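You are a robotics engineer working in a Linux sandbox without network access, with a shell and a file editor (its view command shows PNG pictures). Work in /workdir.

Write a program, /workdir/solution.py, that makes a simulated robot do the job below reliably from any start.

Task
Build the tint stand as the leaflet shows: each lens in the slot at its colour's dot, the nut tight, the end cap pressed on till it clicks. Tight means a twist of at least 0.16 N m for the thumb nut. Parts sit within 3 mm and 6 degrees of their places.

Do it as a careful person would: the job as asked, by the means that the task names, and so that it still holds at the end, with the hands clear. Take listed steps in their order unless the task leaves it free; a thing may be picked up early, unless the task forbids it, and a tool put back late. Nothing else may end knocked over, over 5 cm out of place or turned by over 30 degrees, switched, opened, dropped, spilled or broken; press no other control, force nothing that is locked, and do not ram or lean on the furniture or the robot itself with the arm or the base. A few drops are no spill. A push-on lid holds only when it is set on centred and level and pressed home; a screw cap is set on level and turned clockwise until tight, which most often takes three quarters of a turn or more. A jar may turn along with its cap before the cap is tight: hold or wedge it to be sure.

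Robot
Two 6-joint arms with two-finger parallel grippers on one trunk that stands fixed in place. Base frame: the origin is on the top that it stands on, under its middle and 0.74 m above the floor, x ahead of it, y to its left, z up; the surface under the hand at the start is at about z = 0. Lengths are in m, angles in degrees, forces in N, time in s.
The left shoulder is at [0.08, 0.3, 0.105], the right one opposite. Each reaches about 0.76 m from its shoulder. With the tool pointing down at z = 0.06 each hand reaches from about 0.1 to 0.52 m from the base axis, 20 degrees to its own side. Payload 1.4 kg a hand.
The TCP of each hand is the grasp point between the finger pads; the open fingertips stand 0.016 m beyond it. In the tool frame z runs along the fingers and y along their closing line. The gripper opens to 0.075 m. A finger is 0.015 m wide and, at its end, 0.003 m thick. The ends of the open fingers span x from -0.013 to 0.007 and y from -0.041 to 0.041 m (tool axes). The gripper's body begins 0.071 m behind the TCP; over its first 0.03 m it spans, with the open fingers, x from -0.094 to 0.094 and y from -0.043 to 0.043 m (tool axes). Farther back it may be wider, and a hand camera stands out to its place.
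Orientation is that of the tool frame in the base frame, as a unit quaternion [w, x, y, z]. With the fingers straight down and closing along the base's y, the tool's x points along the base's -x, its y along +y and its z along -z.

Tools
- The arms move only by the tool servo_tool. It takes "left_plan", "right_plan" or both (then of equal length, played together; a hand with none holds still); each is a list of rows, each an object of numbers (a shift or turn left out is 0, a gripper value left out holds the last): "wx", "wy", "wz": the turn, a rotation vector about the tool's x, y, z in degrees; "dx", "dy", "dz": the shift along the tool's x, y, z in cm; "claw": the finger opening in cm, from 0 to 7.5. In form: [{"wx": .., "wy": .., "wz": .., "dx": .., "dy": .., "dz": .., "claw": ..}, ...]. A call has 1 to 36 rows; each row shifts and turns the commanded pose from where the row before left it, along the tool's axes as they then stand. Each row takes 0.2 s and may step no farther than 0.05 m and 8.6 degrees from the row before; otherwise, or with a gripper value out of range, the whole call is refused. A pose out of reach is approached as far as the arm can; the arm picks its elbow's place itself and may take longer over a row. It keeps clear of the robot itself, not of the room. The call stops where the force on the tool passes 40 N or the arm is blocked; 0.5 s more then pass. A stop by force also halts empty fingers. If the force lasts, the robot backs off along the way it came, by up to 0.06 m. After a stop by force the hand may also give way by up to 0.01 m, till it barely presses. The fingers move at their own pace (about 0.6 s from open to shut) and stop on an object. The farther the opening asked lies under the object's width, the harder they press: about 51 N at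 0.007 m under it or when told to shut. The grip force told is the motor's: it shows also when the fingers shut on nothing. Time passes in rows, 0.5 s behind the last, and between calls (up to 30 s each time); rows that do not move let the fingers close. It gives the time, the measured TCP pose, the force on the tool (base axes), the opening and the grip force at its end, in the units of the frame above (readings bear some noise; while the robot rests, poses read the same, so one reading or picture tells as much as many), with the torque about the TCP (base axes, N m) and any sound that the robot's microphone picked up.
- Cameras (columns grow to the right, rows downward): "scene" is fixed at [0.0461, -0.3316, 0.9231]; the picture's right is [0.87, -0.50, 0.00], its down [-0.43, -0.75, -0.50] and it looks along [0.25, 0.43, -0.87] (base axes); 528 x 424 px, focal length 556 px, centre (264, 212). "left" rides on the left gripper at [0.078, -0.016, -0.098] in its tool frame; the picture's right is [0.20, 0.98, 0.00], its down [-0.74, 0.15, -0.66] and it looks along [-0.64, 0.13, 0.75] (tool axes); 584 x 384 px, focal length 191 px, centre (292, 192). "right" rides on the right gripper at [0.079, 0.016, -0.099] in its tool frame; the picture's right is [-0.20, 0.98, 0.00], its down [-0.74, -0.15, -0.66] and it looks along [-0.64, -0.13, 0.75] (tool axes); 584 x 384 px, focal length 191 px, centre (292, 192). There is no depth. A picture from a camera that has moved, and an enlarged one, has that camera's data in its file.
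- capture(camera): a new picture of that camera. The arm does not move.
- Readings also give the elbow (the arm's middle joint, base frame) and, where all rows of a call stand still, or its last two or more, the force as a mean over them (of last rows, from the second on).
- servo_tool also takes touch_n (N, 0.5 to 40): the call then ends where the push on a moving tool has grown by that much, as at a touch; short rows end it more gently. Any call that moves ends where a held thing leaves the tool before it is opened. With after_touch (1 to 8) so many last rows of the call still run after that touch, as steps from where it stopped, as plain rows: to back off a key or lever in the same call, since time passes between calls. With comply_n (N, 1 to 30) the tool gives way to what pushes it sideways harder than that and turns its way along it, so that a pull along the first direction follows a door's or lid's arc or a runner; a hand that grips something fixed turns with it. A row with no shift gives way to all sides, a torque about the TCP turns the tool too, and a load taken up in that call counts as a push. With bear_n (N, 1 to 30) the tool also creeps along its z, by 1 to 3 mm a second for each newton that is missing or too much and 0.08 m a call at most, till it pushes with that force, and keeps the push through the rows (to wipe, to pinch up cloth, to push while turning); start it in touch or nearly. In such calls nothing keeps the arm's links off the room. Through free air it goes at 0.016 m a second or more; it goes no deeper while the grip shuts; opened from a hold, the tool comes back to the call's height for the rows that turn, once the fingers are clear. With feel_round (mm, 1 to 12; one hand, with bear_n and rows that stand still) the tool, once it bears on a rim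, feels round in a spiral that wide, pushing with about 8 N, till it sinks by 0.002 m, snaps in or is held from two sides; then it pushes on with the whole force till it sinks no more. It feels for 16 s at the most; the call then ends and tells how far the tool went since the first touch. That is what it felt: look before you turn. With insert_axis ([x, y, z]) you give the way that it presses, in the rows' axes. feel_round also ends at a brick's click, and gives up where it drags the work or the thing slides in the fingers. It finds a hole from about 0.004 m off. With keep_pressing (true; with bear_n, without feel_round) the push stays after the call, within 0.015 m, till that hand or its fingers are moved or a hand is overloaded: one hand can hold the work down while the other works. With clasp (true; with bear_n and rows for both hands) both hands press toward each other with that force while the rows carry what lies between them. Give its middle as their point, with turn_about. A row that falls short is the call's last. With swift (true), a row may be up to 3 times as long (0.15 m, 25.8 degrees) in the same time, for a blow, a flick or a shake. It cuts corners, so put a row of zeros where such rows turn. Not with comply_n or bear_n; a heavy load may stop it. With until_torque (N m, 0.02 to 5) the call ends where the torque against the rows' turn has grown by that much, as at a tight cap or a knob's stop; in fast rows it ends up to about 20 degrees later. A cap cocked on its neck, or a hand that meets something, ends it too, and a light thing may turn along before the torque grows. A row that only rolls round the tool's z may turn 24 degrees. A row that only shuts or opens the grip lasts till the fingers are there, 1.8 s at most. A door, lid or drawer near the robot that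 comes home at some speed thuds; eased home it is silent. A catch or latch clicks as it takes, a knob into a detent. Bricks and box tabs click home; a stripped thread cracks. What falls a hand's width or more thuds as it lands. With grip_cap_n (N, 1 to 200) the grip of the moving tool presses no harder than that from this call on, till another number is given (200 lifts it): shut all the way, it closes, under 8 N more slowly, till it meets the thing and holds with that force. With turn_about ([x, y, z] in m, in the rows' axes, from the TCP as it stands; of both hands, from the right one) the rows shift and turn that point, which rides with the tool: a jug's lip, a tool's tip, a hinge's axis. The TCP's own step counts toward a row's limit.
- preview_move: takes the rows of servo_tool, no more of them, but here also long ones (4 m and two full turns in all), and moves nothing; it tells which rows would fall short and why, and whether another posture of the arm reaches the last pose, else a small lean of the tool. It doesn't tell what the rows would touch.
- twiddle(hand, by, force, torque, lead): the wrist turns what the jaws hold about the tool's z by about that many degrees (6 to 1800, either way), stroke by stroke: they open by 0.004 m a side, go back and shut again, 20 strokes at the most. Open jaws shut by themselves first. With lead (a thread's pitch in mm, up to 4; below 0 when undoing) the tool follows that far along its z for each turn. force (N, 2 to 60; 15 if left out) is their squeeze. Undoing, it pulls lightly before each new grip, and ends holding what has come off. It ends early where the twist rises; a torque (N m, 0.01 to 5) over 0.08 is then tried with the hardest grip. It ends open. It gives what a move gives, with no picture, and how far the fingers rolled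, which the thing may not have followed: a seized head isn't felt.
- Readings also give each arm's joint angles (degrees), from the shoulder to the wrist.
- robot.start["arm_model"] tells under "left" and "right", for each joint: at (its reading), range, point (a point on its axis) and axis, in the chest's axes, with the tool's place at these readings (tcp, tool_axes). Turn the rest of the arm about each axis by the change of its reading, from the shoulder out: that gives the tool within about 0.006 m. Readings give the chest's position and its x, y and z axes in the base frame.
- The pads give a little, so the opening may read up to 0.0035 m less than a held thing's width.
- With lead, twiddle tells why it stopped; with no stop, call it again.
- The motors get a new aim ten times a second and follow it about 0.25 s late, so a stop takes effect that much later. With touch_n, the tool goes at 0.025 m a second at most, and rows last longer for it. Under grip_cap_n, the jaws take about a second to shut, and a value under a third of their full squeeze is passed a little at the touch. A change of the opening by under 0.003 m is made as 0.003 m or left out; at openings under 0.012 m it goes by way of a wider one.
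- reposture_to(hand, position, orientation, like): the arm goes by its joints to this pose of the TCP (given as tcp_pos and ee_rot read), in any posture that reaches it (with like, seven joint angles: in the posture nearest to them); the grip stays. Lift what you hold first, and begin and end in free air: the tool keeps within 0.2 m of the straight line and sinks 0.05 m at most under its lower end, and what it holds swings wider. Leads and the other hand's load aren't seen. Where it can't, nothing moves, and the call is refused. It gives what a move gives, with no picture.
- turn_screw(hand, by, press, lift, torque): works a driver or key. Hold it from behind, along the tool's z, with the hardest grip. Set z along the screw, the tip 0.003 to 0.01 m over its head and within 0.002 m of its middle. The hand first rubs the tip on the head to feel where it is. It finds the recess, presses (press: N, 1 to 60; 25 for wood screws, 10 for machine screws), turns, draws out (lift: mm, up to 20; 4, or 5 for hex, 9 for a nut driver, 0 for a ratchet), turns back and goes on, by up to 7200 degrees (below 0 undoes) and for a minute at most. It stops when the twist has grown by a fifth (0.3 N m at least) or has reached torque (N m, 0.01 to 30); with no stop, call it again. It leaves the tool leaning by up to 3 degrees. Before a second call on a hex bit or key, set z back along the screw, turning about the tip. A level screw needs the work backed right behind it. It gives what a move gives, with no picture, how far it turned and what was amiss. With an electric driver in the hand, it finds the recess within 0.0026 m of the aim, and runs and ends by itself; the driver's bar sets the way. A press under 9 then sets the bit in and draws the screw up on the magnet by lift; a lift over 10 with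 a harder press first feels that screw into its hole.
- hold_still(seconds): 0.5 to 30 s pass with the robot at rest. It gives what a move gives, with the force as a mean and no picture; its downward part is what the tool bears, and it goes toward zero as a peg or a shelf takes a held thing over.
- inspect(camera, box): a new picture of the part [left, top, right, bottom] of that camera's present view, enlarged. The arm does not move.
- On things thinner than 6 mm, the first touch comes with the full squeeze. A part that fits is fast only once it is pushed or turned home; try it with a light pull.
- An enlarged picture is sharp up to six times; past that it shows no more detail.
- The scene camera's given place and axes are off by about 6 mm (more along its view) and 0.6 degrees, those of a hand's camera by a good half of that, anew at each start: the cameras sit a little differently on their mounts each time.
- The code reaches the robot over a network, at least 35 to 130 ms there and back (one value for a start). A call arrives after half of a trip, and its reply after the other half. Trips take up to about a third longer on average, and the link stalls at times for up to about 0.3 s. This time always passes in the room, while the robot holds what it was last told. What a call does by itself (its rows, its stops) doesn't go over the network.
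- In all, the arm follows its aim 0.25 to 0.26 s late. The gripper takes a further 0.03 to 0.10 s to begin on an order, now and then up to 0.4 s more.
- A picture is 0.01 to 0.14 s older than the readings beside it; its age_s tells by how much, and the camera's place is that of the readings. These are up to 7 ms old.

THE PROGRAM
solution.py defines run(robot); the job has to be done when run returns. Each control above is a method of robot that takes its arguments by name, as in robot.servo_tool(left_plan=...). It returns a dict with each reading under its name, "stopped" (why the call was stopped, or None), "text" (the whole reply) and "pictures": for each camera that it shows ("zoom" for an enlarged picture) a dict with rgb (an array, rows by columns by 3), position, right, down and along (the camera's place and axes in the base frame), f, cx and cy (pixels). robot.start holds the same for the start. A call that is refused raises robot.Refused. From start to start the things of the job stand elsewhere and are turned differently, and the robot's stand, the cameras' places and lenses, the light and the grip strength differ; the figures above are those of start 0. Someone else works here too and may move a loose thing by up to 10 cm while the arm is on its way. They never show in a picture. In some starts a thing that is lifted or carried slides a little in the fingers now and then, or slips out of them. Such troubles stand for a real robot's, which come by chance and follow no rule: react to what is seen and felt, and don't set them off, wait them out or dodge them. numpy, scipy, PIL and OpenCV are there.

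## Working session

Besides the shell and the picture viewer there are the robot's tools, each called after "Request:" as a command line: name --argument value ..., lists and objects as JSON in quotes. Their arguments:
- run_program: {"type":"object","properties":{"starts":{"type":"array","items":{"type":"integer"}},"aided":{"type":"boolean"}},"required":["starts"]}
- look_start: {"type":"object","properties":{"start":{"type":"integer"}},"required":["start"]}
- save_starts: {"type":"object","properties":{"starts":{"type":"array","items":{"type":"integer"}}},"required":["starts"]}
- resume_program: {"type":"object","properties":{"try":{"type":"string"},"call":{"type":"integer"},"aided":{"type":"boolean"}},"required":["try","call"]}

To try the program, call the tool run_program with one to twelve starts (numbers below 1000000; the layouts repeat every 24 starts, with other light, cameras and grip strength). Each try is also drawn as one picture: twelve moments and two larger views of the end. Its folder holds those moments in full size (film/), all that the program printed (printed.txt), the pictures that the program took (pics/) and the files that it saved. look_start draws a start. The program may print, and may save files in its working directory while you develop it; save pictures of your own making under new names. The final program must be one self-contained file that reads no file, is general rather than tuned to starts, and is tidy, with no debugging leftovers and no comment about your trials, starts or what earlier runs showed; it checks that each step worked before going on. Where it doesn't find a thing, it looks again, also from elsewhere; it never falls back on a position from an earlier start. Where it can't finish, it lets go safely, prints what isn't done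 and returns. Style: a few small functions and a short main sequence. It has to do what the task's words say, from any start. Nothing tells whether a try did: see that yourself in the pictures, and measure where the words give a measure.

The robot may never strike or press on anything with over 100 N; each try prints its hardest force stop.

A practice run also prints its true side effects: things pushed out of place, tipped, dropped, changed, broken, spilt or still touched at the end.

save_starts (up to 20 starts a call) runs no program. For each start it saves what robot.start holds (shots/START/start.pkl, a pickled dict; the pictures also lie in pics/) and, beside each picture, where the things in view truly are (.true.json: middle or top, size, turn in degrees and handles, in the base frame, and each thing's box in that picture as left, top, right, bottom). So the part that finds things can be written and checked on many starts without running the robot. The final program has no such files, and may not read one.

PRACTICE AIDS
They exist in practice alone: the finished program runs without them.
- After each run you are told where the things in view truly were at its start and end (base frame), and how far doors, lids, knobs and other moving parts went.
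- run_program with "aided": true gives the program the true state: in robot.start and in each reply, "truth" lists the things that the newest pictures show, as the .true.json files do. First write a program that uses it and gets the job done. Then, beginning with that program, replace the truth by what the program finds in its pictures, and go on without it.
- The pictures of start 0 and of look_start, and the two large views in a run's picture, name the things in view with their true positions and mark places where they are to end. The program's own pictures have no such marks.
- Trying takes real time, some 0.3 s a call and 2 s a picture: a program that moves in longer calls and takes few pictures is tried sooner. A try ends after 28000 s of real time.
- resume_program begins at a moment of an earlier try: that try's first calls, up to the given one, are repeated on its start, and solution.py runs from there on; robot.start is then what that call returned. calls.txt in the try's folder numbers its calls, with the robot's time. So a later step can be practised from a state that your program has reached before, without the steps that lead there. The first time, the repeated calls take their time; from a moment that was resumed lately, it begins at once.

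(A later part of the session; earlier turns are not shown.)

```bash
cd /workdir && cat src/e_find.py src/f_plan.py
```

```text
# ---------------------------------------------------------------- finding things

TINTS = {"red": (-0.3, -1.6, -1.5), "orange": (-0.1, -0.9, -1.6), "yellow": (0, -0.2, -1.3), "green": (-1.3, -0.6, -1.4),
         "teal": (-1.5, -0.5, -0.5), "blue": (-1.5, -1.1, -0.1), "purple": (-0.7, -1.4, -0.2), "pink": (-0.15, -0.7, -0.3),
         "brown": (-0.7, -1.3, -1.7), "grey": (-1, -1, -0.9)}
SMALL_TONES = {"collar": (-0.34, -0.61, -0.84), "spacer": (-0.75, -0.75, -0.76), "drum": (0.27, 0.15, -0.05),
               "nut": (0.14, -0.09, -0.95), "cap": (-1.25, -1.27, -1.28)}
WORK_AREA = np.array([[0.04, -0.66], [0.72, 0.74]])


def grid(low, high, step):
    return np.mgrid[low[0]:high[0]:step, low[1]:high[1]:step].reshape(2, -1).T


def on_table(picture, pixel, height, yaw=0.0):
    """The pose, by the state, of a thing on the table whose point at this height shows at a pixel."""
    def place(x):
        camera = picture.arm.camera(x)
        ray, eye = rotate(camera, picture.rays(pixel[None]))[..., 0, :], origin(camera)
        spot = eye + ray * (height - eye[..., 2:]) / ray[..., 2:]
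        return shift(spot[..., 0], spot[..., 1]) @ turn("z", yaw)
    return place


def open_table(scene, picture):
    """Points of the work area that the picture shows free of known things, and their pixels."""
    points = level(grid(*WORK_AREA, 0.005), PLATE)
    camera = picture.arm.camera()
    points = points[norm(points - origin(camera), axis=1) < 1.6 * camera[2, 3]]
    points = points[scene.in_sight(picture, points + [0, 0, -2 * MM], scene.belief.mean)]
    return points, picture.pixels(apply(inv(camera), points))


def outline_guesses(picture, kind, points, pixels):
    """The likeliest few places of a large thing, by its outline."""
    shape, variants, blur = SHAPES[kind], HERE[None], 2.2
    if kind == "leaflet":
        edges, points = np.vstack(shape.marks)[::2], grid((0.42, -0.4), (0.72, 0.5), 0.012)
        variants, blur = turn("z", np.arange(-36, 37, 4)), 4
    elif kind == "stand":
        edges = np.r_[shape.solids[0].rims[1][::2], trace([(0, 0, 0.04), (0, 0, STUD_TOP)], False)[::6]]
    else:
        light = sample(picture.tones, pixels).mean(1)
        edges, points = shape.solids[0].rims[1][::2], points[light > np.median(light) + 0.1]
        if kind == "rack":
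            variants = turn("z", np.arange(0, 180, 10))
        elif not picture.arm.calibrated():
            variants = np.array([np.diag([size, size, 1, 1]) for size in np.arange(0.85, 1.2, 0.05)])
    poses = (shift(points[:, 0], points[:, 1])[:, None] @ variants).reshape(-1, 4, 4)
    score = picture.support(moved(inv(picture.arm.camera()) @ poses, edges), blur).mean(1) if len(poses) else np.zeros(1)
    for _ in range(2):
        if score.max() > 0.3:
            best = poses[score.argmax()]
            yield origin(best), bearing(best)
            score[norm(origin(poses) - origin(best), axis=1) < 0.06] = 0


def dot_tints(picture, tier):
    """The colours of a tier's dots against its plate."""
    dots = tier.pose() @ spokes(tier.kind) @ shift(SLOT_RADIUS[tier.kind] + DOT_BEYOND, 0, PLATE)
    patch = level(circle(0.002)[::8], 0)
    plate = np.median(picture.tone(apply(dots @ shift(-0.004, 0.014), patch)), axis=0)
    return picture.tone(apply(dots, patch)) - plate


def orient_tier(scene, picture, tier):
    """Tells a tier's like-looking turns apart by its dots' colours and the flat of its hole."""
    turns, seen = spokes(tier.kind), unit(dot_tints(picture, tier))
    wanted = unit(np.array([TINTS[colour] for colour in DOTS[tier.kind]]))
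    colours = np.array([np.mean((np.roll(seen, -k, 0) * wanted).sum(1)) for k in range(len(turns))])
    hole = picture.support(moved(inv(picture.arm.camera()) @ tier.pose() @ turns, tier.shape.marks[0]), 1).mean(1)
    best = (10 * colours + hole).argmax()
    note("orient", tier, colours.round(2), hole.round(2))
    scene.belief.put(tier, None, lambda x: tier.pose(x) @ turns[best], np.zeros(6))
    return colours[best] > 0.85


def lens_tints(picture, rack, lenses):
    """The colours of lenses against their rack."""
    plate = picture.tone(apply(rack.pose(), level(grid((-0.07, -0.008), (0.07, 0.009), 0.008), PLATE)))
    patch = apply(shift(z=LENS_MIDDLE) @ turn("x", 90), level(grid((-0.012, 0), (0.013, 0.016), 0.004), 0))
    return np.array([picture.tone(apply(lens.pose(), patch)) - plate for lens in lenses])


def sample_tints(scene, picture, rack):
    """Adds what a picture shows of the colours of a rack's lenses to their earlier samples."""
    lenses = scene.children(rack)
    for lens, tint in zip(lenses, lens_tints(picture, rack, lenses)):
        if scene.in_sight(picture, apply(lens.pose(), [[0, 0, 0.051]]), scene.belief.mean, lens).all():
            lens.tint = lens.tint + tint


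def orient_rack(scene, picture, rack):
    """Checks a rack by the colours of its lenses; once those are named they also tell its ends apart."""
    lenses, scores = scene.children(rack), []
    if not lenses or not lenses[0].colour:
        return not lenses or np.mean(norm(lens_tints(picture, rack, lenses), axis=1) > 0.45) > 0.6
    for _ in range(3):
        scores.append(np.sum(lens_tints(picture, rack, lenses) * unit(np.array([TINTS[lens.colour] for lens in lenses]))))
        if len(scores) < 2 or scores[-1] < scores[-2]:
            scene.belief.put(rack, None, lambda x: rack.pose(x) @ turn("z", 180), np.zeros(6))
        else:
            return True
    return True


def name_lenses(scene):
    colours = DOTS["large tier"] + DOTS["small tier"]
    likeness = unit(np.array([lens.tint for lens in scene.all("lens")])) @ unit(np.array([TINTS[c] for c in colours])).T
    for lens, k in zip(scene.all("lens"), linear_sum_assignment(-likeness)[1]):
        lens.colour = colours[k]


def find_large(scene, picture, thing, table):
    """Looks for a tier, a rack, the stand or the leaflet, and checks each guess in an enlarged picture."""
    belief = scene.belief
    check = orient_tier if thing.kind in DOTS else orient_rack if thing.kind == "rack" else lambda *_: True
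    turned = {"large tier": 14, "small tier": 28, "stand": 0}.get(thing.kind, 4)
    sigma = spread(12, 6, 2, turned) if thing.kind == "leaflet" else spread(4, 0.2, 0.1, turned)
    for spot, yaw in outline_guesses(picture, thing.kind, *table):
        before = belief.saved()
        pixel = picture.pixels(apply(inv(picture.arm.camera()), spot[None] + [0, 0, PLATE]))[0]
        belief.put(thing, None, on_table(picture, pixel, PLATE, yaw), sigma)
        close = picture if thing.kind == "leaflet" else scene.zoom(picture.arm, apply(thing.pose(), thing.shape.corners), 0.02)
        if close and scene.observe(close, thing, 0.7 if thing.kind in DOTS else 0.58, 30) and check(scene, close, thing):
            if thing.kind == "rack":
                sample_tints(scene, close, thing)
            return True
        belief.mean, belief.cov = before
        thing.place = None
    return False


def blobs(picture, pixels):
    """The middles of the compact spots, among the pixels given, that stand out from the table."""
    free = np.zeros(picture.rgb.shape[:2], np.uint8)
    free[tuple(pixels.round().astype(int).T[::-1])] = 1
    free = cv2.morphologyEx(free, cv2.MORPH_CLOSE, np.ones((7, 7)))
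    ground = np.log(cv2.medianBlur(picture.rgb, 41).astype(np.float32) + 12)
    hue, contrast = ground - ground.mean(2, keepdims=True), picture.tones - ground
    grey = norm(hue - np.median(sample(hue, pixels), axis=0), axis=2) < 0.06
    odd = (contrast.mean(2) < -0.35) | (contrast[..., 0] - contrast[..., 2] > 0.18)
    odd = cv2.morphologyEx(odd.astype(np.uint8), cv2.MORPH_OPEN, np.ones((3, 3)))
    count, labels, _, middles = cv2.connectedComponentsWithStats(odd * free * grey)
    for k in range(1, count):
        spot = (labels == k).astype(np.uint8)
        rim = cv2.dilate(spot, np.ones((7, 7))) > spot
        if 15 < spot.sum() < 900 and odd[rim].mean() < 0.15 and free[rim].mean() > 0.7:
            yield middles[k]


def tone_mismatch(picture, part):
    """How far the colour of a small part's top is from what it should be against the table."""
    pose, shape = part.pose(), part.shape
    top = picture.tone(apply(pose, level(circle(0.78 * shape.radius), shape.height - MM)))
    miss = top - picture.tone(apply(pose, level(circle(shape.radius + 0.02), 0))) - SMALL_TONES[part.kind]
    return norm(miss - 0.6 * miss.mean())


def find_small(scene, picture, pixel):
    """Enlarges a blob and takes it for the small part that fits it best, if one of that kind is missing."""
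    belief, parts = scene.belief, scene.all(*SMALL_TONES)
    spot = origin(on_table(picture, pixel, 0.012)(belief.mean))
    missing = [part for part in parts if not part.known()]
    if not missing or any(norm(origin(p.pose()) - spot) < p.shape.radius + 0.012 for p in parts if p.known()):
        return
    close, before, trials = scene.zoom(picture.arm, spot[None] + [0, 0, 0.012], 0.045), belief.saved(), {}
    for kind in SMALL_TONES:
        trial = Thing(belief, kind)
        scene.things.append(trial)
        belief.put(trial, None, on_table(picture, pixel, 0.6 * trial.shape.height), spread(3, 0.2, 0.1, 0))
        quality, belief.mean, _ = scene.fit(close, trial)
        trials[kind] = (quality or 0) - 0.5 * tone_mismatch(close, scene.things.pop())
        belief.mean, belief.cov = before
    kind = max(trials, key=trials.get)
    note("small", spot.round(3), {k: round(float(v), 2) for k, v in trials.items() if v > trials[kind] - 0.25})
    for part in [part for part in missing if part.kind == kind and trials[kind] > 0.55][:1]:
        belief.put(part, None, on_table(picture, pixel, 0.6 * part.shape.height), spread(3, 0.2, 0.1, 0))
        scene.observe(close, part)


def scan(scene, arm):
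    """Refines the large things in view and looks for all that are missing."""
    picture = arm.picture()
    for thing in scene.all("large tier", "small tier", "rack", "stand"):
        if thing.known() and thing.parent is None and (thing.kind in DOTS or arm.calibrated()):
            points = apply(thing.pose(), thing.shape.corners)
            if len(scene.visible_edges(picture, thing, scene.belief.mean)) > 50 and norm(points.mean(0) - origin(arm.camera())) < 0.62:
                close = scene.zoom(arm, points, 0.025 if arm.calibrated() else 0.07)
                if scene.observe(close, thing, 0.7 if thing.kind in DOTS else 0.55) and thing.kind == "rack":
                    sample_tints(scene, close, thing)
    table = open_table(scene, picture)
    for thing in scene.all(*DOTS) + scene.all("leaflet") + scene.all("rack") + [scene.stand]:
        if not thing.known() and len(table[0]) and (thing.kind in DOTS or arm.calibrated()):
            table = open_table(scene, picture) if find_large(scene, picture, thing, table) else table
    for pixel in blobs(picture, table[1]) if len(table[0]) and arm.calibrated() else []:
        find_small(scene, picture, pixel)


def calibrate_mount(scene, arm):
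    """Finds where the camera sits on its hand from the open fingertips."""
    fingers = Thing(scene.belief, "fingers")
    fingers.shape = fingers_shape(arm.width)
    scene.belief.put(fingers, arm, HERE, spread(0.2, 0.2, 0.2, 0.2))
    return scene.observe(arm.picture([146, 120, 438, 312]), fingers)


# ---------------------------------------------------------------- keeping clear

TIP, BACK = shift(0.002, 0, 0.0145), shift(z=-0.075)
HIGH = np.array([0, -12, 86, 84, 0, 0])
AZIMUTHS = np.arange(-180, 180, 7.5)
ROOMY = 0.03


def posture(arm, pan, tip, roll):
    """A high posture, mirrored for the right arm."""
    return HIGH + arm.side * np.array([pan, 0, 0, 0, tip, roll], float)


def grasps(shape, azimuths):
    """Poses of the tool in a thing's frame; it leans so that the wrist stays within its range high up."""
    return shift(z=shape.grip) @ turn("z", azimuths) @ turn("y", -28) @ FLIP @ inv(TIP)


def obstacles(scene, arm, spared=()):
    other = scene.other(arm)
    things = [thing for thing in scene.found() if thing.root() is not arm and thing not in spared]
    return [pair for thing in things for pair in thing.solids()] + other.solids(other.q, other.width) + scene.fixtures()


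def clearance(arm, q, width, room):
    """The least gap between the arm with its load and the solids of the room, for each row of readings."""
    own, gaps = arm.solids(q, width)[1:], np.full(len(q), ROOMY)
    if arm.held:
        own += [(solid, arm.frames(q)[-1] @ inv(arm.pose()) @ pose) for solid, pose in arm.held.solids()]
    middles = np.vstack([apply(pose, solid.middle) for solid, pose in room])
    radii = np.array([solid.radius for solid, _ in room])
    for mine, poses in own:
        apart = norm(apply(poses, mine.middle) - middles, axis=2) - radii - mine.radius
        for k in np.flatnonzero((apart < gaps[:, None]).any(0)):
            (theirs, pose), near = room[k], apart[:, k] < gaps
            gaps[near] = np.minimum(gaps[near], theirs.gap(mine, inv(pose) @ poses[near]))
    return gaps


def rate(scene, arm, options, width, spared=(), least=3 * MM):
    """How well the arm can take each list of tool poses; minus infinity where it cannot."""
    q = arm.reading(np.stack(options, 1))
    slack, scores = leeway(q).min(1), np.full(len(q), -np.inf)
    ok = slack > 3
    gaps = clearance(arm, q[ok].reshape(-1, 6), width, obstacles(scene, arm, spared)).reshape(-1, len(options)).min(1)
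    comfort = 0.5 * np.log(np.minimum(slack[ok], 15)) - abs(q[ok, :, 5]).max(1) / 200
    scores[ok] = np.where(gaps > least, np.log(np.maximum(gaps, least)) + comfort, -np.inf)
    return scores


def best_of(scores, what):
    """The index of the best score."""
    scores = np.array(scores)
    if scores.max() == -np.inf:
        raise Trouble(f"no pose to {what}")
    return np.unravel_index(scores.argmax(), scores.shape)


def detours(scene, start, goal):
    """Lists of postures to pass through, the plainest first."""
    def lifted(q, share):
        return q + share * (HIGH - q) * [0, 1, 1, 1, 0, 0]
    yield []
    for a, b in (0.4, 0), (0, 0.4), (0.4, 0.4), (1, 0), (0, 1), (1, 1):
        yield [lifted(q, share) for q, share in ((start, a), (goal, b)) if share]
    for scale in np.linspace(4, 25, 120):
        vias = [lifted(q, scene.random.uniform(0, 1.2)) + scene.random.normal(0, scale, 6) for q in (start, goal)]
        yield np.clip(vias, LOWEST + 4, HIGHEST - 4)


def travel(scene, arm, goal):
    """Takes the arm to these joint readings by a way that has room all along."""
    room = obstacles(scene, arm) + [(TABLE, HERE)]
    ends = clearance(arm, np.array([arm.aim, goal]), arm.width, room)
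    for vias in detours(scene, arm.aim, goal):
        stops = [arm.aim, *vias, goal]
        path = np.vstack([arm.aim] + [glide(arm.side, a, b) for a, b in zip(stops, stops[1:])])
        checked = np.r_[(path[:-1] + path[1:]) / 2, path]
        tips = origin(forward(arm.side, checked)[-1])
        growing = ends - 0.3 * abs(ends) + 0.15 * norm(tips[:, None] - tips[[len(path) - 1, -1]], axis=2)
        if (clearance(arm, checked, arm.width, room) >= np.minimum(growing.min(1), 0.02)).all():
            arm.play(path[1:])
            return arm.rebase()
    raise Trouble(f"no free way for the {arm.name} arm")


def park(scene, arm):
    """Out of the other arm's way, with the camera on the middle of the table."""
    travel(scene, arm, posture(arm, -5, -20, -55))
```

```bash
cd /workdir && cat src/g_handle.py src/h_build.py; cat dev/harness.py; cat solution.py
```

```text
# ---------------------------------------------------------------- looking round, picking up, setting down

LOOKOUTS = [(45, -35, 105), (-5, -35, 105), (-5, 35, -105), (20, -15, 80), (-25, -30, 85), (15, 20, -85)]
IN_HAND = spread(1.2, 1.2, 1.5, 1.5)


def wake(scene):
    """Lifts the hands off the table and finds how their cameras sit."""
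    for arm in scene.arms:
        x, y, _ = origin(arm.pose())
        arm.play(glide(arm.side, arm.q, arm.reading(shift(x, y, 0.28) @ turn("y", -30) @ FLIP)))
        park(scene, arm)
        for width in 0.075, 0.035:
            arm.grip(width)
            calibrate_mount(scene, arm)


def missing(scene):
    return [thing for thing in scene.things if not thing.known() or thing.kind == "lens" and not thing.tint.any()]


def survey(scene, thorough=False):
    """Looks from high up, and again from elsewhere, until everything is found."""
    for count, lookouts in enumerate([LOOKOUTS[:3], LOOKOUTS[3:], LOOKOUTS]):
        for arm in scene.arms:
            for lookout in lookouts:
                if missing(scene) or thorough and count == 0:
                    arm.grip(0.013)
                    travel(scene, arm, posture(arm, *lookout + scene.random.normal(0, 3 * count, 3)))
                    scan(scene, arm)
            park(scene, arm)
    if missing(scene):
        raise Trouble("cannot find the " + ", ".join(map(str, missing(scene))))


def look(scene, arm, *things, around=None):
    """Takes one enlarged picture and fits these things to it: True, False or None (hidden) for each."""
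    around = np.vstack([apply(thing.pose(), thing.shape.corners) for thing in things]) if around is None else around
    picture = scene.zoom(arm, around)
    return [picture and scene.observe(picture, thing) for thing in things]


def confirm(scene, arm, thing):
    """Refines where a thing stands; if it has gone from there, it counts as lost."""
    for each in [thing.parent, thing] if thing.parent else [thing]:
        if look(scene, arm, each) == [False]:
            scene.belief.loosen(each.slot, spread(5, 0, 0, 3))
            if look(scene, arm, each) != [True]:
                each.place = None
                raise Trouble(f"the {each} is not where it was")


def opening(thing):
    return min(thing.shape.width + (0.016 if thing.kind == "lens" else 0.026), 0.075)


def rate_grasps(scene, arm, thing, poses):
    tools = thing.pose() @ poses
    return rate(scene, arm, [tools, tools @ shift(z=-0.035), tools @ BACK, shift(z=0.03) @ tools], opening(thing), [thing, thing.parent])


def pick(scene, arm, thing, grasp):
    """Grips a thing with the tool at this pose in its frame, and lifts it a little."""
    arm.grip(opening(thing))
    travel(scene, arm, arm.reading(thing.pose() @ grasp @ BACK))
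    for back in 0.025, 0:
        before = origin(thing.pose())
        confirm(scene, arm, thing)
        if norm(origin(thing.pose()) - before) > 0.02:
            raise Trouble(f"the {thing} has moved")
        arm.reach(thing.pose() @ grasp @ shift(z=-back), within=0.002)
    arm.grip(0)
    if abs(arm.width - thing.shape.width + MM) > 0.0024:
        let_go(arm, thing)
        raise Trouble(f"missed the {thing}")
    scene.belief.put(thing, arm, inv(grasp), IN_HAND * (thing.shape.width > 0.01 or [1, 0.25, 1, 0.4, 1, 0.4]))
    arm.held = thing
    arm.reach(shift(z=0.03) @ arm.pose(), 0.01, 0.005)
    check_hold(scene, arm)


def check_hold(scene, arm):
    """Measures how the held thing sits in the fingers."""
    if look(scene, arm, arm.held) == [False]:
        scene.belief.loosen(arm.held.slot, 4 * IN_HAND)
        if look(scene, arm, arm.held) == [False]:
            raise Trouble(f"the {arm.held} does not sit right in the hand")


def let_go(arm, thing, width=None):
    arm.held = None
    arm.grip(width or opening(thing))
    arm.reach(arm.frames(arm.aim)[-1] @ BACK, 0.012, 0.01)


def plan(scene, thing, places, yaws=AZIMUTHS, spared=()):
    """The arm, the grasp and the yaw that suit both where a round thing is and the places it has to pass."""
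    poses, scores = grasps(thing.shape, AZIMUTHS), []
    steps = np.round((AZIMUTHS[:, None] + yaws + 180) / 7.5).astype(int) % len(AZIMUTHS)
    tools = [place @ poses for place in places]
    for arm in scene.arms:
        placing = rate(scene, arm, tools + [tools[-1] @ BACK], opening(thing), [thing, *spared])
        scores.append(rate_grasps(scene, arm, thing, poses)[:, None] + placing[steps])
    a, g, y = best_of(scores, f"move the {thing}")
    return scene.arms[a], poses[g], turn("z", yaws[y])


def touch_down(arm, place, step=3 * MM):
    """Lowers the held thing from over a place until it rests on something."""
    for depth in np.arange(0, 0.016, step):
        if arm.push(arm.tool_for(shift(z=-depth) @ place), stride=0.003)[2] < -1.2 * MM:
            return


def carry_to(scene, thing, spot, yaws=AZIMUTHS):
    """Moves a thing to a spot on the table, where it may have any of these yaws."""
    arm, grasp, turned = plan(scene, thing, [shift(*spot, 0.03), shift(*spot)], yaws)
    pick(scene, arm, thing, grasp)
    set_down(scene, arm, shift(*spot) @ turned)
    park(scene, arm)


def set_down(scene, arm, place):
    """Stands the held thing on the table at this pose."""
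    def standing(x):
        pose = thing.pose(x)
        return shift(pose[..., 0, 3], pose[..., 1, 3]) @ turn("z", bearing(pose))
    thing = arm.held
    travel(scene, arm, arm.reading(arm.tool_for(shift(z=0.03) @ place)))
    check_hold(scene, arm)
    arm.reach(arm.tool_for(shift(z=0.008) @ place), 0.01, 0.0015)
    touch_down(arm, place)
    scene.belief.put(thing, None, standing, spread(3, 0.2, 0.1, 3))
    let_go(arm, thing)
    confirm(scene, arm, thing)


def free_gap(scene, spots, needs):
    """For each spot, the least room left to the things listed with the distance they need from it."""
    gaps = [np.ones(len(spots))]
    for solids, need in needs:
        for solid, pose in solids:
            gaps.append(solid.heights(apply(inv(pose), level(spots, 0.006))).max(1) - need)
    return np.min(gaps, 0)


def set_up_stand(scene):
    """Brings the stand to where both arms reach it well, after moving parts that are in the way."""
    stand, spots = scene.stand, grid((0.17, -0.06), (0.281, 0.061), 0.01)
    parts = scene.all(*DOTS, *SMALL_TONES)
    gaps = [free_gap(scene, spots, [(part.solids()[:1], 0.078 if part.kind in ("collar", "large tier") else 0.115)]) for part in parts]
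    fixed = free_gap(scene, spots, [(thing.solids()[:1], 0.15) for thing in scene.all("rack", "leaflet")])
    reach = np.hypot(spots[:, 0] - 0.06, abs(spots[:, 1]) + 0.3)
    cost = (np.array(gaps) < 0).sum(0) + 40 * np.maximum(reach - 0.35, 0) - 100 * np.minimum(fixed, 0) + 5 * abs(spots[:, 0] - 0.22)
    best = cost.argmin()
    note("station", spots[best], cost[best], [str(p) for p, gap in zip(parts, gaps) if gap[best] < 0])
    for part, gap in zip(parts, gaps):
        if gap[best] < 0:
            carry_to(scene, part, vacant_spot(scene, part, spots[best]))
    if norm(origin(stand.pose())[:2] - spots[best]) > 0.015:
        carry_to(scene, stand, spots[best])


def vacant_spot(scene, part, station):
    """A free spot on the table near a part and well away from the station."""
    spots, size = grid((0.16, -0.5), (0.46, 0.5), 0.02), part.shape.radius
    others = [pair for thing in scene.found() if thing is not part for pair in thing.solids()[:1]] + scene.fixtures()
    room = np.minimum(free_gap(scene, spots, [(others, size)]), norm(spots - station, axis=1) - 0.1 - size)
    beyond = abs(norm(spots - [0.06, 0.3 * np.sign(origin(part.pose())[1])], axis=1) - 0.3)
    return spots[(np.minimum(room, 0.06) - 0.1 * norm(spots - origin(part.pose())[:2], axis=1) - np.maximum(beyond - 0.1, 0)).argmax()]


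# ---------------------------------------------------------------- parts that go on the spindle

STUD = np.array([[0, 0, SHOULDER - 0.015], [0, 0, STUD_TOP]])
LOWEST_TIP, PITCH = 0.124, 1.25 * MM


def facing(scene, arm):
    """The azimuth, in the stand's frame, at which an arm points straight at the stand."""
    x, y, _ = -origin(inv(scene.stand.pose()) @ arm_base(arm.side))
    return np.arctan2(y, x) / DEG


def flat_votes(picture, stand, yaws):
    """How well the upright edges of the shaft show for each direction of its flat."""
    shape, nudges, votes = SHAPES["keyed stand"], shift(np.linspace(-1.2, 1.2, 13) * MM), []
    for pose in inv(picture.arm.camera()) @ stand.pose() @ turn("z", yaws):
        eye = origin(inv(pose))[None]
        edges = shape.edges(eye)
        edges = edges[(edges[:, 2] > 0.14) & (abs(edges[:, 5]) > 0.9)]
        edges = edges[~shape.solids[1].hides(edges[:, :3], eye, -0.15 * MM)]
        votes.append((picture.support(moved(nudges @ pose, edges), 1.2) - 0.4).sum(1).max())
    return np.array(votes)


def find_flat(scene):
    """Looks at the shaft from six sides to tell which way its flat faces."""
    stand, yaws, votes = scene.stand, np.arange(0, 360, 4), 0
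    for arm in scene.arms:
        arm.grip(0.075)
        for aside in -35, 0, 35:
            travel(scene, arm, arm.reading(stand.pose() @ grasps(stand.shape, facing(scene, arm) + aside) @ BACK))
            confirm(scene, arm, stand)
            votes = votes + flat_votes(scene.zoom(arm, apply(stand.pose(), STUD), 0.005), stand, yaws)
        park(scene, arm)
    note("flat lead", votes.max() - votes[abs((yaws - yaws[votes.argmax()] + 180) % 360 - 180) > 15].max())
    scene.belief.put(stand, None, lambda x: stand.pose(x) @ turn("z", yaws[votes.argmax()]), spread(0.5, 0, 0, 2))
    stand.shape = SHAPES["keyed stand"]


def stack(scene):
    """The stand and all that is on it."""
    return [thing for thing in scene.found() if thing.root() is scene.stand]


def bring_over_stud(scene, part, lowest):
    """Fetches a part to above the stud; gives the arm and the part's turn in the stand's frame."""
    stand, keyed = scene.stand, part.kind in DOTS
    places = [stand.pose() @ shift(z=z) for z in (STUD_TOP + 0.012, lowest)]
    try:
        arm, grasp, turned = plan(scene, part, places, np.zeros(1) if keyed else AZIMUTHS, stack(scene))
    except Trouble:
        carry_to(scene, part, vacant_spot(scene, part, origin(stand.pose())[:2]), bearing(part.pose()) + np.r_[-120:-70:15, 75:125:15])
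        arm, grasp, turned = plan(scene, part, places, np.zeros(1) if keyed else AZIMUTHS, stack(scene))
    pick(scene, arm, part, grasp)
    travel(scene, arm, arm.reading(arm.tool_for(places[0] @ turned)))
    return arm, turned


def line_up(scene, arm, place):
    """Brings the held part to a place in the stand's frame, as both cameras see it."""
    stand, part = scene.stand, arm.held
    scene.belief.loosen(part.slot, IN_HAND)
    for _ in range(4):
        around = np.r_[apply(stand.pose(), STUD), apply(part.pose(), part.shape.corners)]
        seen = [look(scene, eye, stand, part, around=around) for eye in (arm, scene.other(arm))]
        if not all(any(results) for results in zip(*seen)):
            check_hold(scene, arm)
            confirm(scene, scene.other(arm), stand)
        off = norm(origin(stand.pose() @ place) - origin(part.pose()))
        arm.reach(arm.tool_for(stand.pose() @ place), 0.008, 0.6 * MM)
        if off < 0.004:
            return


def goes_down(scene, arm, place, depth):
    """Lowers the held part from a place in the stand's frame; goes back up if that is blocked."""
    start = scene.stand.pose() @ place
    short = arm.push(arm.tool_for(start), arm.tool_for(shift(z=-depth) @ start), stride=0.004)
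    note("down", origin(place), short * 1000, arm.reply[arm.name + "_wrist_force"])
    if short[2] < -1.6 * MM:
        arm.push(arm.tool_for(start))
    return short[2] >= -1.6 * MM


def thread(scene, part, height):
    """Slides a part onto the spindle, as far as the hand can go with it, and lets it run down to its seat."""
    lowest = max(LOWEST_TIP - part.shape.grip, height + 0.002)
    arm, turned = bring_over_stud(scene, part, lowest)
    aside = 1.3 * MM if part.kind in DOTS else 0
    for _ in range(5):
        line_up(scene, arm, shift(aside, 0, STUD_TOP + 0.005) @ turned)
        if goes_down(scene, arm, shift(aside, 0, STUD_TOP + 0.005) @ turned, 0.014):
            break
    else:
        raise Trouble(f"the {part} does not go over the stud")
    arm.reach(arm.tool_for(scene.stand.pose() @ shift(aside, 0, SHOULDER + 0.005) @ turned), 0.006, 0.002)
    for yaw in 0, 0, 5, -5, 2, -2, 9, -9, 14, -14:
        turned_on = turn("z", yaw) @ turned
        if goes_down(scene, arm, shift(*scene.random.normal(0, 0.1 * MM * abs(yaw), 2), SHOULDER + 0.004) @ turned_on, 0.012):
            break
    else:
        raise Trouble(f"the {part} does not go over the shaft")
    short = arm.push(arm.tool_for(scene.stand.pose() @ shift(z=lowest) @ turned_on), stride=0.006)
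    note("slid", short * 1000, arm.reply[arm.name + "_wrist_force"])
    scene.belief.put(part, scene.stand, shift(z=height) @ turned_on, spread(0.3, 0.3, 0.3, 3))
    scene.belief.loosen(scene.stand.slot, spread(0.5, 0, 0, 1))
    let_go(arm, part)
    seen = [look(scene, eye, part) for eye in scene.arms]
    note("seated", seen)
    park(scene, arm)


def lower_onto_stud(scene, part, lowest, play):
    """Fetches a part and starts it on the stud."""
    arm, turned = bring_over_stud(scene, part, lowest)
    place = shift(play, 0, STUD_TOP + 0.004) @ turned
    for _ in range(10):
        line_up(scene, arm, place)
        if goes_down(scene, arm, place, 0.012):
            return arm, turned
    raise Trouble(f"the {part} does not go over the stud")


def height_of(scene, part):
    return origin(inv(scene.stand.pose()) @ part.pose())[2]


def stroke(scene, arm, nut, step, torque):
    """Grips the nut and turns it clockwise; tells how far it went before the twist rose, if it did."""
    azimuths = facing(scene, arm) + np.arange(54, -55, -step)
    sinking = height_of(scene, nut) + PITCH * (azimuths - azimuths[0]) / 360
    tools = scene.stand.pose() @ shift(z=sinking) @ grasps(nut.shape, azimuths)
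    behind = -bearing(arm.pose() @ inv(tools[0]))
    arm.play(arm.reading(scene.stand.pose() @ shift(z=sinking[0]) @ grasps(nut.shape, azimuths[0] - behind * (1 - eased(abs(behind) / 7)[:, 0]))))
    arm.rebase()
    arm.grip(0)
    start = arm.pose()
    tight = arm.play(arm.reading(tools[1:]), rest=1, until_torque=torque)
    turned = -bearing(arm.pose() @ inv(start))
    note("stroke", tight, turned, arm.width, arm.reply[arm.name + "_ft_torque"], arm.reply[arm.name + "_wrist_force"])
    arm.grip(0.04)
    scene.belief.put(nut, scene.stand, shift(z=height_of(scene, nut) - PITCH * turned / 360), spread(0.2, 1, 0.5, 0))
    return turned if tight else None
"""dev harness: logs, overlays, checkpoints"""
import sys,os,pickle,time,json,traceback
sys.path.insert(0,'/workdir/dev')
os.environ['OMP_NUM_THREADS']='1'; os.environ['OPENBLAS_NUM_THREADS']='1'
import tint; from tint import *
from mot import watchdog
cv2.setNumThreads(1)
np.set_printoptions(precision=4,suppress=True,linewidth=200)
LOG=None; G={'n':0,'t':0,'truth':[],'pic':0,'t0':time.time(),'scene':None}
def note(*a):
    print('[%d %.0fs]'%(G['n'],G['t']),*a,file=LOG,flush=True)
tint.note=note
NAMES={'stand':'spindle base','collar':'foot collar','large tier':'large tier','small tier':'small tier','lens':'sample lens','spacer':'tier spacer','drum':'name drum','nut':'thumb nut','cap':'end cap','rack':'sample holder'}
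def centre(thing,x=None):
    return apply(thing.pose(x),np.array([[0,0,thing.shape.height/2]]))[0]
def truth_of(thing,x=None):
    c=centre(thing,x); T=[t for t in G['truth'] if NAMES.get(thing.kind,'?') in t['name']]
    return min(T,key=lambda t:norm(np.array(t['centre'])-c)) if T else None
def terr(thing,x=None):
    t=truth_of(thing,x)
    if t is None: return ''
    return 'err %s dyaw %.0f tilt %s z %s'%(((centre(thing,x)-t['centre'])*1000).round(1),(bearing(thing.pose(x))-t['yaw']+90+180)%360-180,t['tilt'],t['foot_top_z'])
class Wrap:
    def __init__(s,robot): s._r=robot; s.start=robot.start; s.Refused=robot.Refused
    def __getattr__(s,name):
        f=getattr(s._r,name)
        def call(**k):
            r=f(**k); G['n']+=1; G['t']=r.get('time',G['t'])
            if r.get('truth') is not None: G['truth']=r['truth']
            h=[l for l in r.get('text','').split('\n') if 'heard' in l]
            if h: note(*h)
            return r
        return call
def draw(scene,picture,thing,x,text):
    im=picture.rgb.copy()
    e=scene.visible_edges(picture,thing,x); u=picture.pixels(apply(inv(picture.arm.camera(x))@thing.pose(x),e[:,:3]))
    for a in u.round().astype(int): cv2.circle(im,tuple(a.tolist()),1,(0,255,0),-1)
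    cv2.putText(im,text,(4,20),0,.6,(255,0,0),2); return im
_fit=Scene.fit
def fit(scene,picture,thing,*a):
    before=thing.pose()
    q,x,P=_fit(scene,picture,thing,*a)
    if thing in scene.things and (q or 0)>(.4 if G.get('survey') else -1):
        G['pic']+=1; name='%04d_%03d_%s'%(G['n'],G['pic'],thing.kind.replace(' ','_'))
        note('  fit',picture.arm.name,thing,q and round(q,2),'moved',(untwist(inv(before)@thing.pose(x))*np.repeat([1000,1/DEG],3)).round(1),terr(thing,x))
        if q is not None: cv2.imwrite('ov/'+name+'.jpg',draw(scene,picture,thing,x,'%d %s %.2f'%(G['n'],thing,q))[...,::-1])
    return q,x,P
Scene.fit=fit
_play=Arm.play
def play(arm,path,*a,**k):
    a0=arm.aim
    try: return _play(arm,path,*a,**k)
    finally:
        with open('plays.jsonl','a') as f: f.write(json.dumps(dict(n=G['n'],side=arm.side,a0=a0.tolist(),aim=arm.aim.tolist(),cmd=inverse(arm.side,arm.sent).tolist(),q=arm.q.tolist(),h=arm.heading.tolist(),tag=G.get('tag'),F=arm.reply[arm.name+'_wrist_force']))+'\n')
Arm.play=play
def traced(name,quiet=False):
    f=getattr(tint,name)
    def g(*a,**k):
        note(name,*[str(getattr(v,'name',v)) for v in a if isinstance(v,(Thing,Arm,str))])
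        old=G.get('survey'); G['survey']=quiet or old
        try: return f(*a,**k)
        except Trouble as e: note('!! Trouble in',name,e); raise
        finally: G['survey']=old
    setattr(tint,name,g)
def checkpoint(scene,tag,extra=None):
    R=[a.robot for a in scene.arms]; rep=[a.reply for a in scene.arms]
    for a in scene.arms: a.robot=None; a.reply={k:v for k,v in a.reply.items() if k!='pictures'}
    pickle.dump((scene,G['n'],extra),open('ck_%d.pkl'%G['n'],'wb')); note('CHECKPOINT',G['n'],tag,'real %.0f cpu %.0f'%(time.time()-G['t0'],time.process_time()))
    for a,r,p in zip(scene.arms,R,rep): a.robot=r; a.reply=p
def restore(robot,path):
    scene,n,extra=pickle.load(open(path,'rb')); G['n']=n
    for a in scene.arms: a.robot=robot
    for t in scene.things:
        t.shape=SHAPES['keyed stand' if t.kind=='stand' and len(t.shape.marks)>2 else t.kind]
    return scene
def begin(robot,sec):
    global LOG
    watchdog(sec); LOG=open('log.txt','w'); os.makedirs('ov',exist_ok=True)
    for n in ('pick','set_down','park','carry_to','thread','seat_lens','screw_on','press_on','let_go','recover'):
        if hasattr(tint,n): traced(n)
    traced('survey',True)
    return Wrap(robot)
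import sys; sys.path.insert(0,'/workdir/dev')
from harness import *
def run(robot):
    robot=begin(robot,900)
    scene=Scene(robot); tint.wake(scene)
    rg=np.random.default_rng(1)
    for arm in scene.arms:
        for az in (-60,0,70):
            T=shift(.25,.03*arm.side,.235)@turn('z',-55*arm.side+az*.5)@turn('y',-28)@FLIP
            G['tag']='t'; arm.play(glide(arm.side,arm.aim,arm.reading(T))); arm.rebase()
            q0=arm.aim.copy(); G['tag']='j'
            for k in range(10):
                d=rg.choice([-1,1],6)*rg.choice([.1,.2,.4,1.5],6)
                arm.play(arm.aim+d*eased(2)); arm.rebase()
        tint.park(scene,arm)
```

Request:
run_program --starts '[9,0,8]' --aided true

```text
start 9: the program ran to its end; ended at 176 s after 80 calls; force stops 0; side effects: none; picture: runs/037_start9/film.png
truly, at the start (base frame, m): spindle base middle [0.442, -0.181, 0.1], turned -167.0 degrees; foot collar middle [0.61, -0.396, 0.007], turned 126.0 degrees; sample lens middle [0.438, -0.439, 0.031], turned -89.0 degrees; sample lens middle [0.393, 0.162, 0.031], turned -90.0 degrees; sample lens middle [0.389, -0.382, 0.031], turned -89.0 degrees; sample lens middle [0.441, 0.221, 0.031], turned -90.0 degrees; sample lens middle [0.436, -0.323, 0.031], turned -89.0 degrees; sample lens middle [0.393, 0.278, 0.031], turned -90.0 degrees; sample lens middle [0.39, -0.44, 0.031], turned -89.0 degrees; sample lens middle [0.441, 0.279, 0.031], turned -90.0 degrees; large tier middle [0.252, 0.135, 0.015], turned -68.0 degrees; sample lens middle [0.388, -0.324, 0.031], turned -89.0 degrees; sample lens middle [0.393, 0.22, 0.031], turned -90.0 degrees; sample lens middle [0.441, 0.163, 0.031], turned -90.0 degrees; sample lens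 middle [0.437, -0.381, 0.031], turned -89.0 degrees; small tier middle [0.163, -0.091, 0.015], turned -62.0 degrees
truly, at the end (base frame, m): spindle base middle [0.442, -0.181, 0.1], turned -167.0 degrees; foot collar middle [0.61, -0.396, 0.007], turned 126.0 degrees; sample lens middle [0.438, -0.439, 0.031], turned -89.0 degrees; sample lens middle [0.393, 0.162, 0.031], turned -90.0 degrees; sample lens middle [0.389, -0.382, 0.031], turned -89.0 degrees; sample lens middle [0.441, 0.221, 0.031], turned -90.0 degrees; sample lens middle [0.436, -0.323, 0.031], turned -89.0 degrees; sample lens middle [0.393, 0.278, 0.031], turned -90.0 degrees; sample lens middle [0.39, -0.44, 0.031], turned -89.0 degrees; sample lens middle [0.441, 0.279, 0.031], turned -90.0 degrees; large tier middle [0.252, 0.135, 0.015], turned -68.0 degrees; sample lens middle [0.388, -0.324, 0.031], turned -89.0 degrees; sample lens middle [0.393, 0.22, 0.031], turned -90.0 degrees; sample lens middle [0.441, 0.163, 0.031], turned -90.0 degrees; sample lens middle [0.437, -0.381, 0.031], turned -89.0 degrees; small tier middle [0.163, -0.091, 0.015], turned -62.0 degrees

start 0: the program ran to its end; ended at 174 s after 80 calls; force stops 0; side effects: none; picture: runs/037_start0/film.png
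truly, at the start (base frame, m): spindle base middle [0.302, 0.169, 0.1], turned 143.0 degrees; foot collar middle [0.24, 0.038, 0.007], turned -78.0 degrees; sample lens middle [0.488, -0.188, 0.031], turned -88.0 degrees; sample lens middle [0.423, 0.321, 0.031], turned -65.0 degrees; sample lens middle [0.439, -0.131, 0.031], turned -88.0 degrees; sample lens middle [0.442, 0.394, 0.031], turned -65.0 degrees; sample lens middle [0.485, -0.072, 0.031], turned -88.0 degrees; sample lens middle [0.374, 0.427, 0.031], turned -65.0 degrees; sample lens middle [0.44, -0.189, 0.031], turned -88.0 degrees; sample lens middle [0.418, 0.447, 0.031], turned -65.0 degrees; large tier middle [0.157, 0.471, 0.015], turned 115.0 degrees; sample lens middle [0.437, -0.073, 0.031], turned -88.0 degrees; sample lens middle [0.398, 0.374, 0.031], turned -65.0 degrees; sample lens middle [0.466, 0.341, 0.031], turned -65.0 degrees; sample lens middle [0.487, -0.13, 0.031], turned -88.0 degrees; small tier middle [0.119, 0.084, 0.015], turned 65.0 degrees
truly, at the end (base frame, m): spindle base middle [0.302, 0.169, 0.1], turned 143.0 degrees; foot collar middle [0.24, 0.038, 0.007], turned -78.0 degrees; sample lens middle [0.488, -0.188, 0.031], turned -88.0 degrees; sample lens middle [0.423, 0.321, 0.031], turned -65.0 degrees; sample lens middle [0.439, -0.131, 0.031], turned -88.0 degrees; sample lens middle [0.442, 0.394, 0.031], turned -65.0 degrees; sample lens middle [0.485, -0.072, 0.031], turned -88.0 degrees; sample lens middle [0.374, 0.427, 0.031], turned -65.0 degrees; sample lens middle [0.44, -0.189, 0.031], turned -88.0 degrees; sample lens middle [0.418, 0.447, 0.031], turned -65.0 degrees; large tier middle [0.157, 0.471, 0.015], turned 115.0 degrees; sample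 lens middle [0.437, -0.073, 0.031], turned -88.0 degrees; sample lens middle [0.398, 0.374, 0.031], turned -65.0 degrees; sample lens middle [0.466, 0.341, 0.031], turned -65.0 degrees; sample lens middle [0.487, -0.13, 0.031], turned -88.0 degrees; small tier middle [0.119, 0.084, 0.015], turned 65.0 degrees

start 8: the program crashed; ended at 2 s after 1 calls; force stops 0; side effects: none; picture: runs/037_start8/film.png
truly, at the start (base frame, m): spindle base middle [0.317, 0.211, 0.1], turned -124.0 degrees; foot collar middle [0.444, 0.258, 0.007], turned -138.0 degrees; sample lens middle [0.528, -0.069, 0.031], turned -77.0 degrees; sample lens middle [0.335, 0.481, 0.031], turned -115.0 degrees; sample lens middle [0.467, -0.023, 0.031], turned -77.0 degrees; sample lens middle [0.402, 0.513, 0.031], turned -115.0 degrees; sample lens middle [0.501, 0.044, 0.031], turned -77.0 degrees; sample lens middle [0.383, 0.586, 0.031], turned -115.0 degrees; sample lens middle [0.481, -0.08, 0.031], turned -77.0 degrees; sample lens middle [0.427, 0.566, 0.031], turned -115.0 degrees; large tier middle [0.159, 0.534, 0.015], turned 165.0 degrees; sample lens middle [0.454, 0.033, 0.031], turned -77.0 degrees; sample lens middle [0.359, 0.533, 0.031], turned -115.0 degrees; sample lens middle [0.378, 0.461, 0.031], turned -115.0 degrees; sample lens middle [0.514, -0.012, 0.031], turned -77.0 degrees; small tier middle [0.255, -0.008, 0.015], turned 79.0 degrees
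truly, at the end (base frame, m): spindle base middle [0.317, 0.211, 0.1], turned -124.0 degrees; foot collar middle [0.444, 0.258, 0.007], turned -138.0 degrees; sample lens middle [0.528, -0.069, 0.031], turned -77.0 degrees; sample lens middle [0.335, 0.481, 0.031], turned -115.0 degrees; sample lens middle [0.467, -0.023, 0.031], turned -77.0 degrees; sample lens middle [0.402, 0.513, 0.031], turned -115.0 degrees; sample lens middle [0.501, 0.044, 0.031], turned -77.0 degrees; sample lens middle [0.383, 0.586, 0.031], turned -115.0 degrees; sample lens middle [0.481, -0.08, 0.031], turned -77.0 degrees; sample lens middle [0.427, 0.566, 0.031], turned -115.0 degrees; large tier middle [0.159, 0.534, 0.015], turned 165.0 degrees; sample lens middle [0.454, 0.033, 0.031], turned -77.0 degrees; sample lens middle [0.359, 0.533, 0.031], turned -115.0 degrees; sample lens middle [0.378, 0.461, 0.031], turned -115.0 degrees; sample lens middle [0.514, -0.012, 0.031], turned -77.0 degrees; small tier middle [0.255, -0.008, 0.015], turned 79.0 degrees
Traceback (most recent call last):
  File "solution.py", line 5, in run
    scene=Scene(robot); tint.wake(scene)
                        ~~~~~~~~~^^^^^^^
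  File "/workdir/dev/tint.py", line 1040, in wake
    arm.play(glide(arm.side, arm.q, arm.reading(shift(x, y, 0.28) @ turn("y", -30) @ FLIP)))
    ~~~~~~~~^^^^^^^^^^^^^^^^^^^^^^^^^^^^^^^^^^^^^^^^^^^^^^^^^^^^^^^^^^^^^^^^^^^^^^^^^^^^^^^^
  File "/workdir/dev/harness.py", line 52, in play
    try: return _play(arm,path,*a,**k)
                ~~~~~^^^^^^^^^^^^^^^^^
  File "/workdir/dev/tint.py", line 507, in play
    raise Trouble(f"the {self.name} arm was stopped: {stopped or 'out of reach'}")
tint.Trouble: the left arm was stopped: out of reach
```

```bash
cd /workdir; cat runs/036_start11/solution.py; ls dev runs | head -120
```

```text
import sys; sys.path.insert(0,'/workdir/dev')
from harness import *
def run(robot):
    robot=begin(robot,1500)
    scene=restore(robot,'/workdir/runs/033_start11/ck_357.pkl')
    for a in scene.arms: tint.park(scene,a)
    nut=scene.all('nut')[0]; stand=scene.stand; tier=scene.all('small tier')[0]
    arm,turned=lower_onto_stud(scene,nut,.17,0)
    def say(t):
        r=arm.reply; h=arm.name
        note(t,'F',r[h+'_wrist_force'],'M',r[h+'_ft_torque'],arm.width,r['stopped'])
    def yaw():
        scene.zoom(scene.other(arm),apply(stand.pose(),STUD),.1); return truth_of(stand) and truth_of(stand)['yaw']
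    touch_down(arm,stand.pose()@shift(z=.179)@turned); say('touched %.4f'%height_of(scene,nut))
    arm.grip(.04); arm.held=None
    scene.belief.put(nut,stand,shift(z=.177),spread(.3,3,1,0)); look(scene,arm,nut); note(height_of(scene,nut))
    for k in range(32):
        t=stroke(scene,arm,nut,4,.2)
        if k<2 or k%3==0 or t is not None: look(scene,arm,nut); note('H',height_of(scene,nut))
        if t is not None and height_of(scene,nut)<.172: break
    note('yaw',yaw())
    for tq in (.2,.25,.3):
        stroke(scene,arm,nut,1.5,tq); look(scene,arm,nut); note('H',height_of(scene,nut),'yaw',yaw())
    let_go(arm,nut); tint.park(scene,arm); checkpoint(scene,'nut')
    cap=scene.all('cap')[0]
    arm,turned=bring_over_stud(scene,cap,.186)
    line_up(scene,arm,shift(z=STUD_TOP+.004)@turned)
    for z in np.arange(.197,.165,-.003):
        short=arm.push(arm.tool_for(stand.pose()@shift(z=z)@turned),stride=.003); say('z %.3f short %s'%(z,short*1000))
        if 'click' in arm.reply['text'] or arm.reply[arm.name+'_wrist_force'][2]>27: break
    arm.push(arm.tool_for(stand.pose()@shift(z=.186)@turned))
    let_go(arm,cap); scene.belief.put(cap,stand,shift(z=.187),spread(.3,3,1,0))
    for a in scene.arms: look(scene,a,cap); note('H',height_of(scene,cap))
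    tint.park(scene,arm); checkpoint(scene,'end')
dev:
__pycache__
bench.py
build.py
cal1.pkl
cal1.py
cal2.py
collect.py
dims.py
exp.py
exp2.py
gen1.py
harness.py
kin.py
meas.py
meas2.py
meas3.py
mot.py
poses1.pkl
refine.py
sv.py
t1.py
t2.py
tint.py
truth12.py
vis.py

runs:
002_start1
003_start1
004_start0
005_start0
006_start9
007_start11
008_start11
009_start11
010_start11
011_start0
011_start2
011_start8
011_start9
012_start11
013_start1
014_start11
015_start11
016_start11
017_start11
018_start11
019_start11
020_start11
021_start11
022_start11
023_start11
024_start11
024_start3
025_start11
025_start3
026_start11
027_start11
028_start11
029_start11
030_start11
031_start0
031_start1
031_start10
031_start11
031_start2
031_start3
031_start4
031_start5
031_start6
031_start7
031_start8
031_start9
032_start10
032_start11
032_start9
033_start11
034_start11
035_start11
036_start11
037_start0
037_start8
037_start9
```

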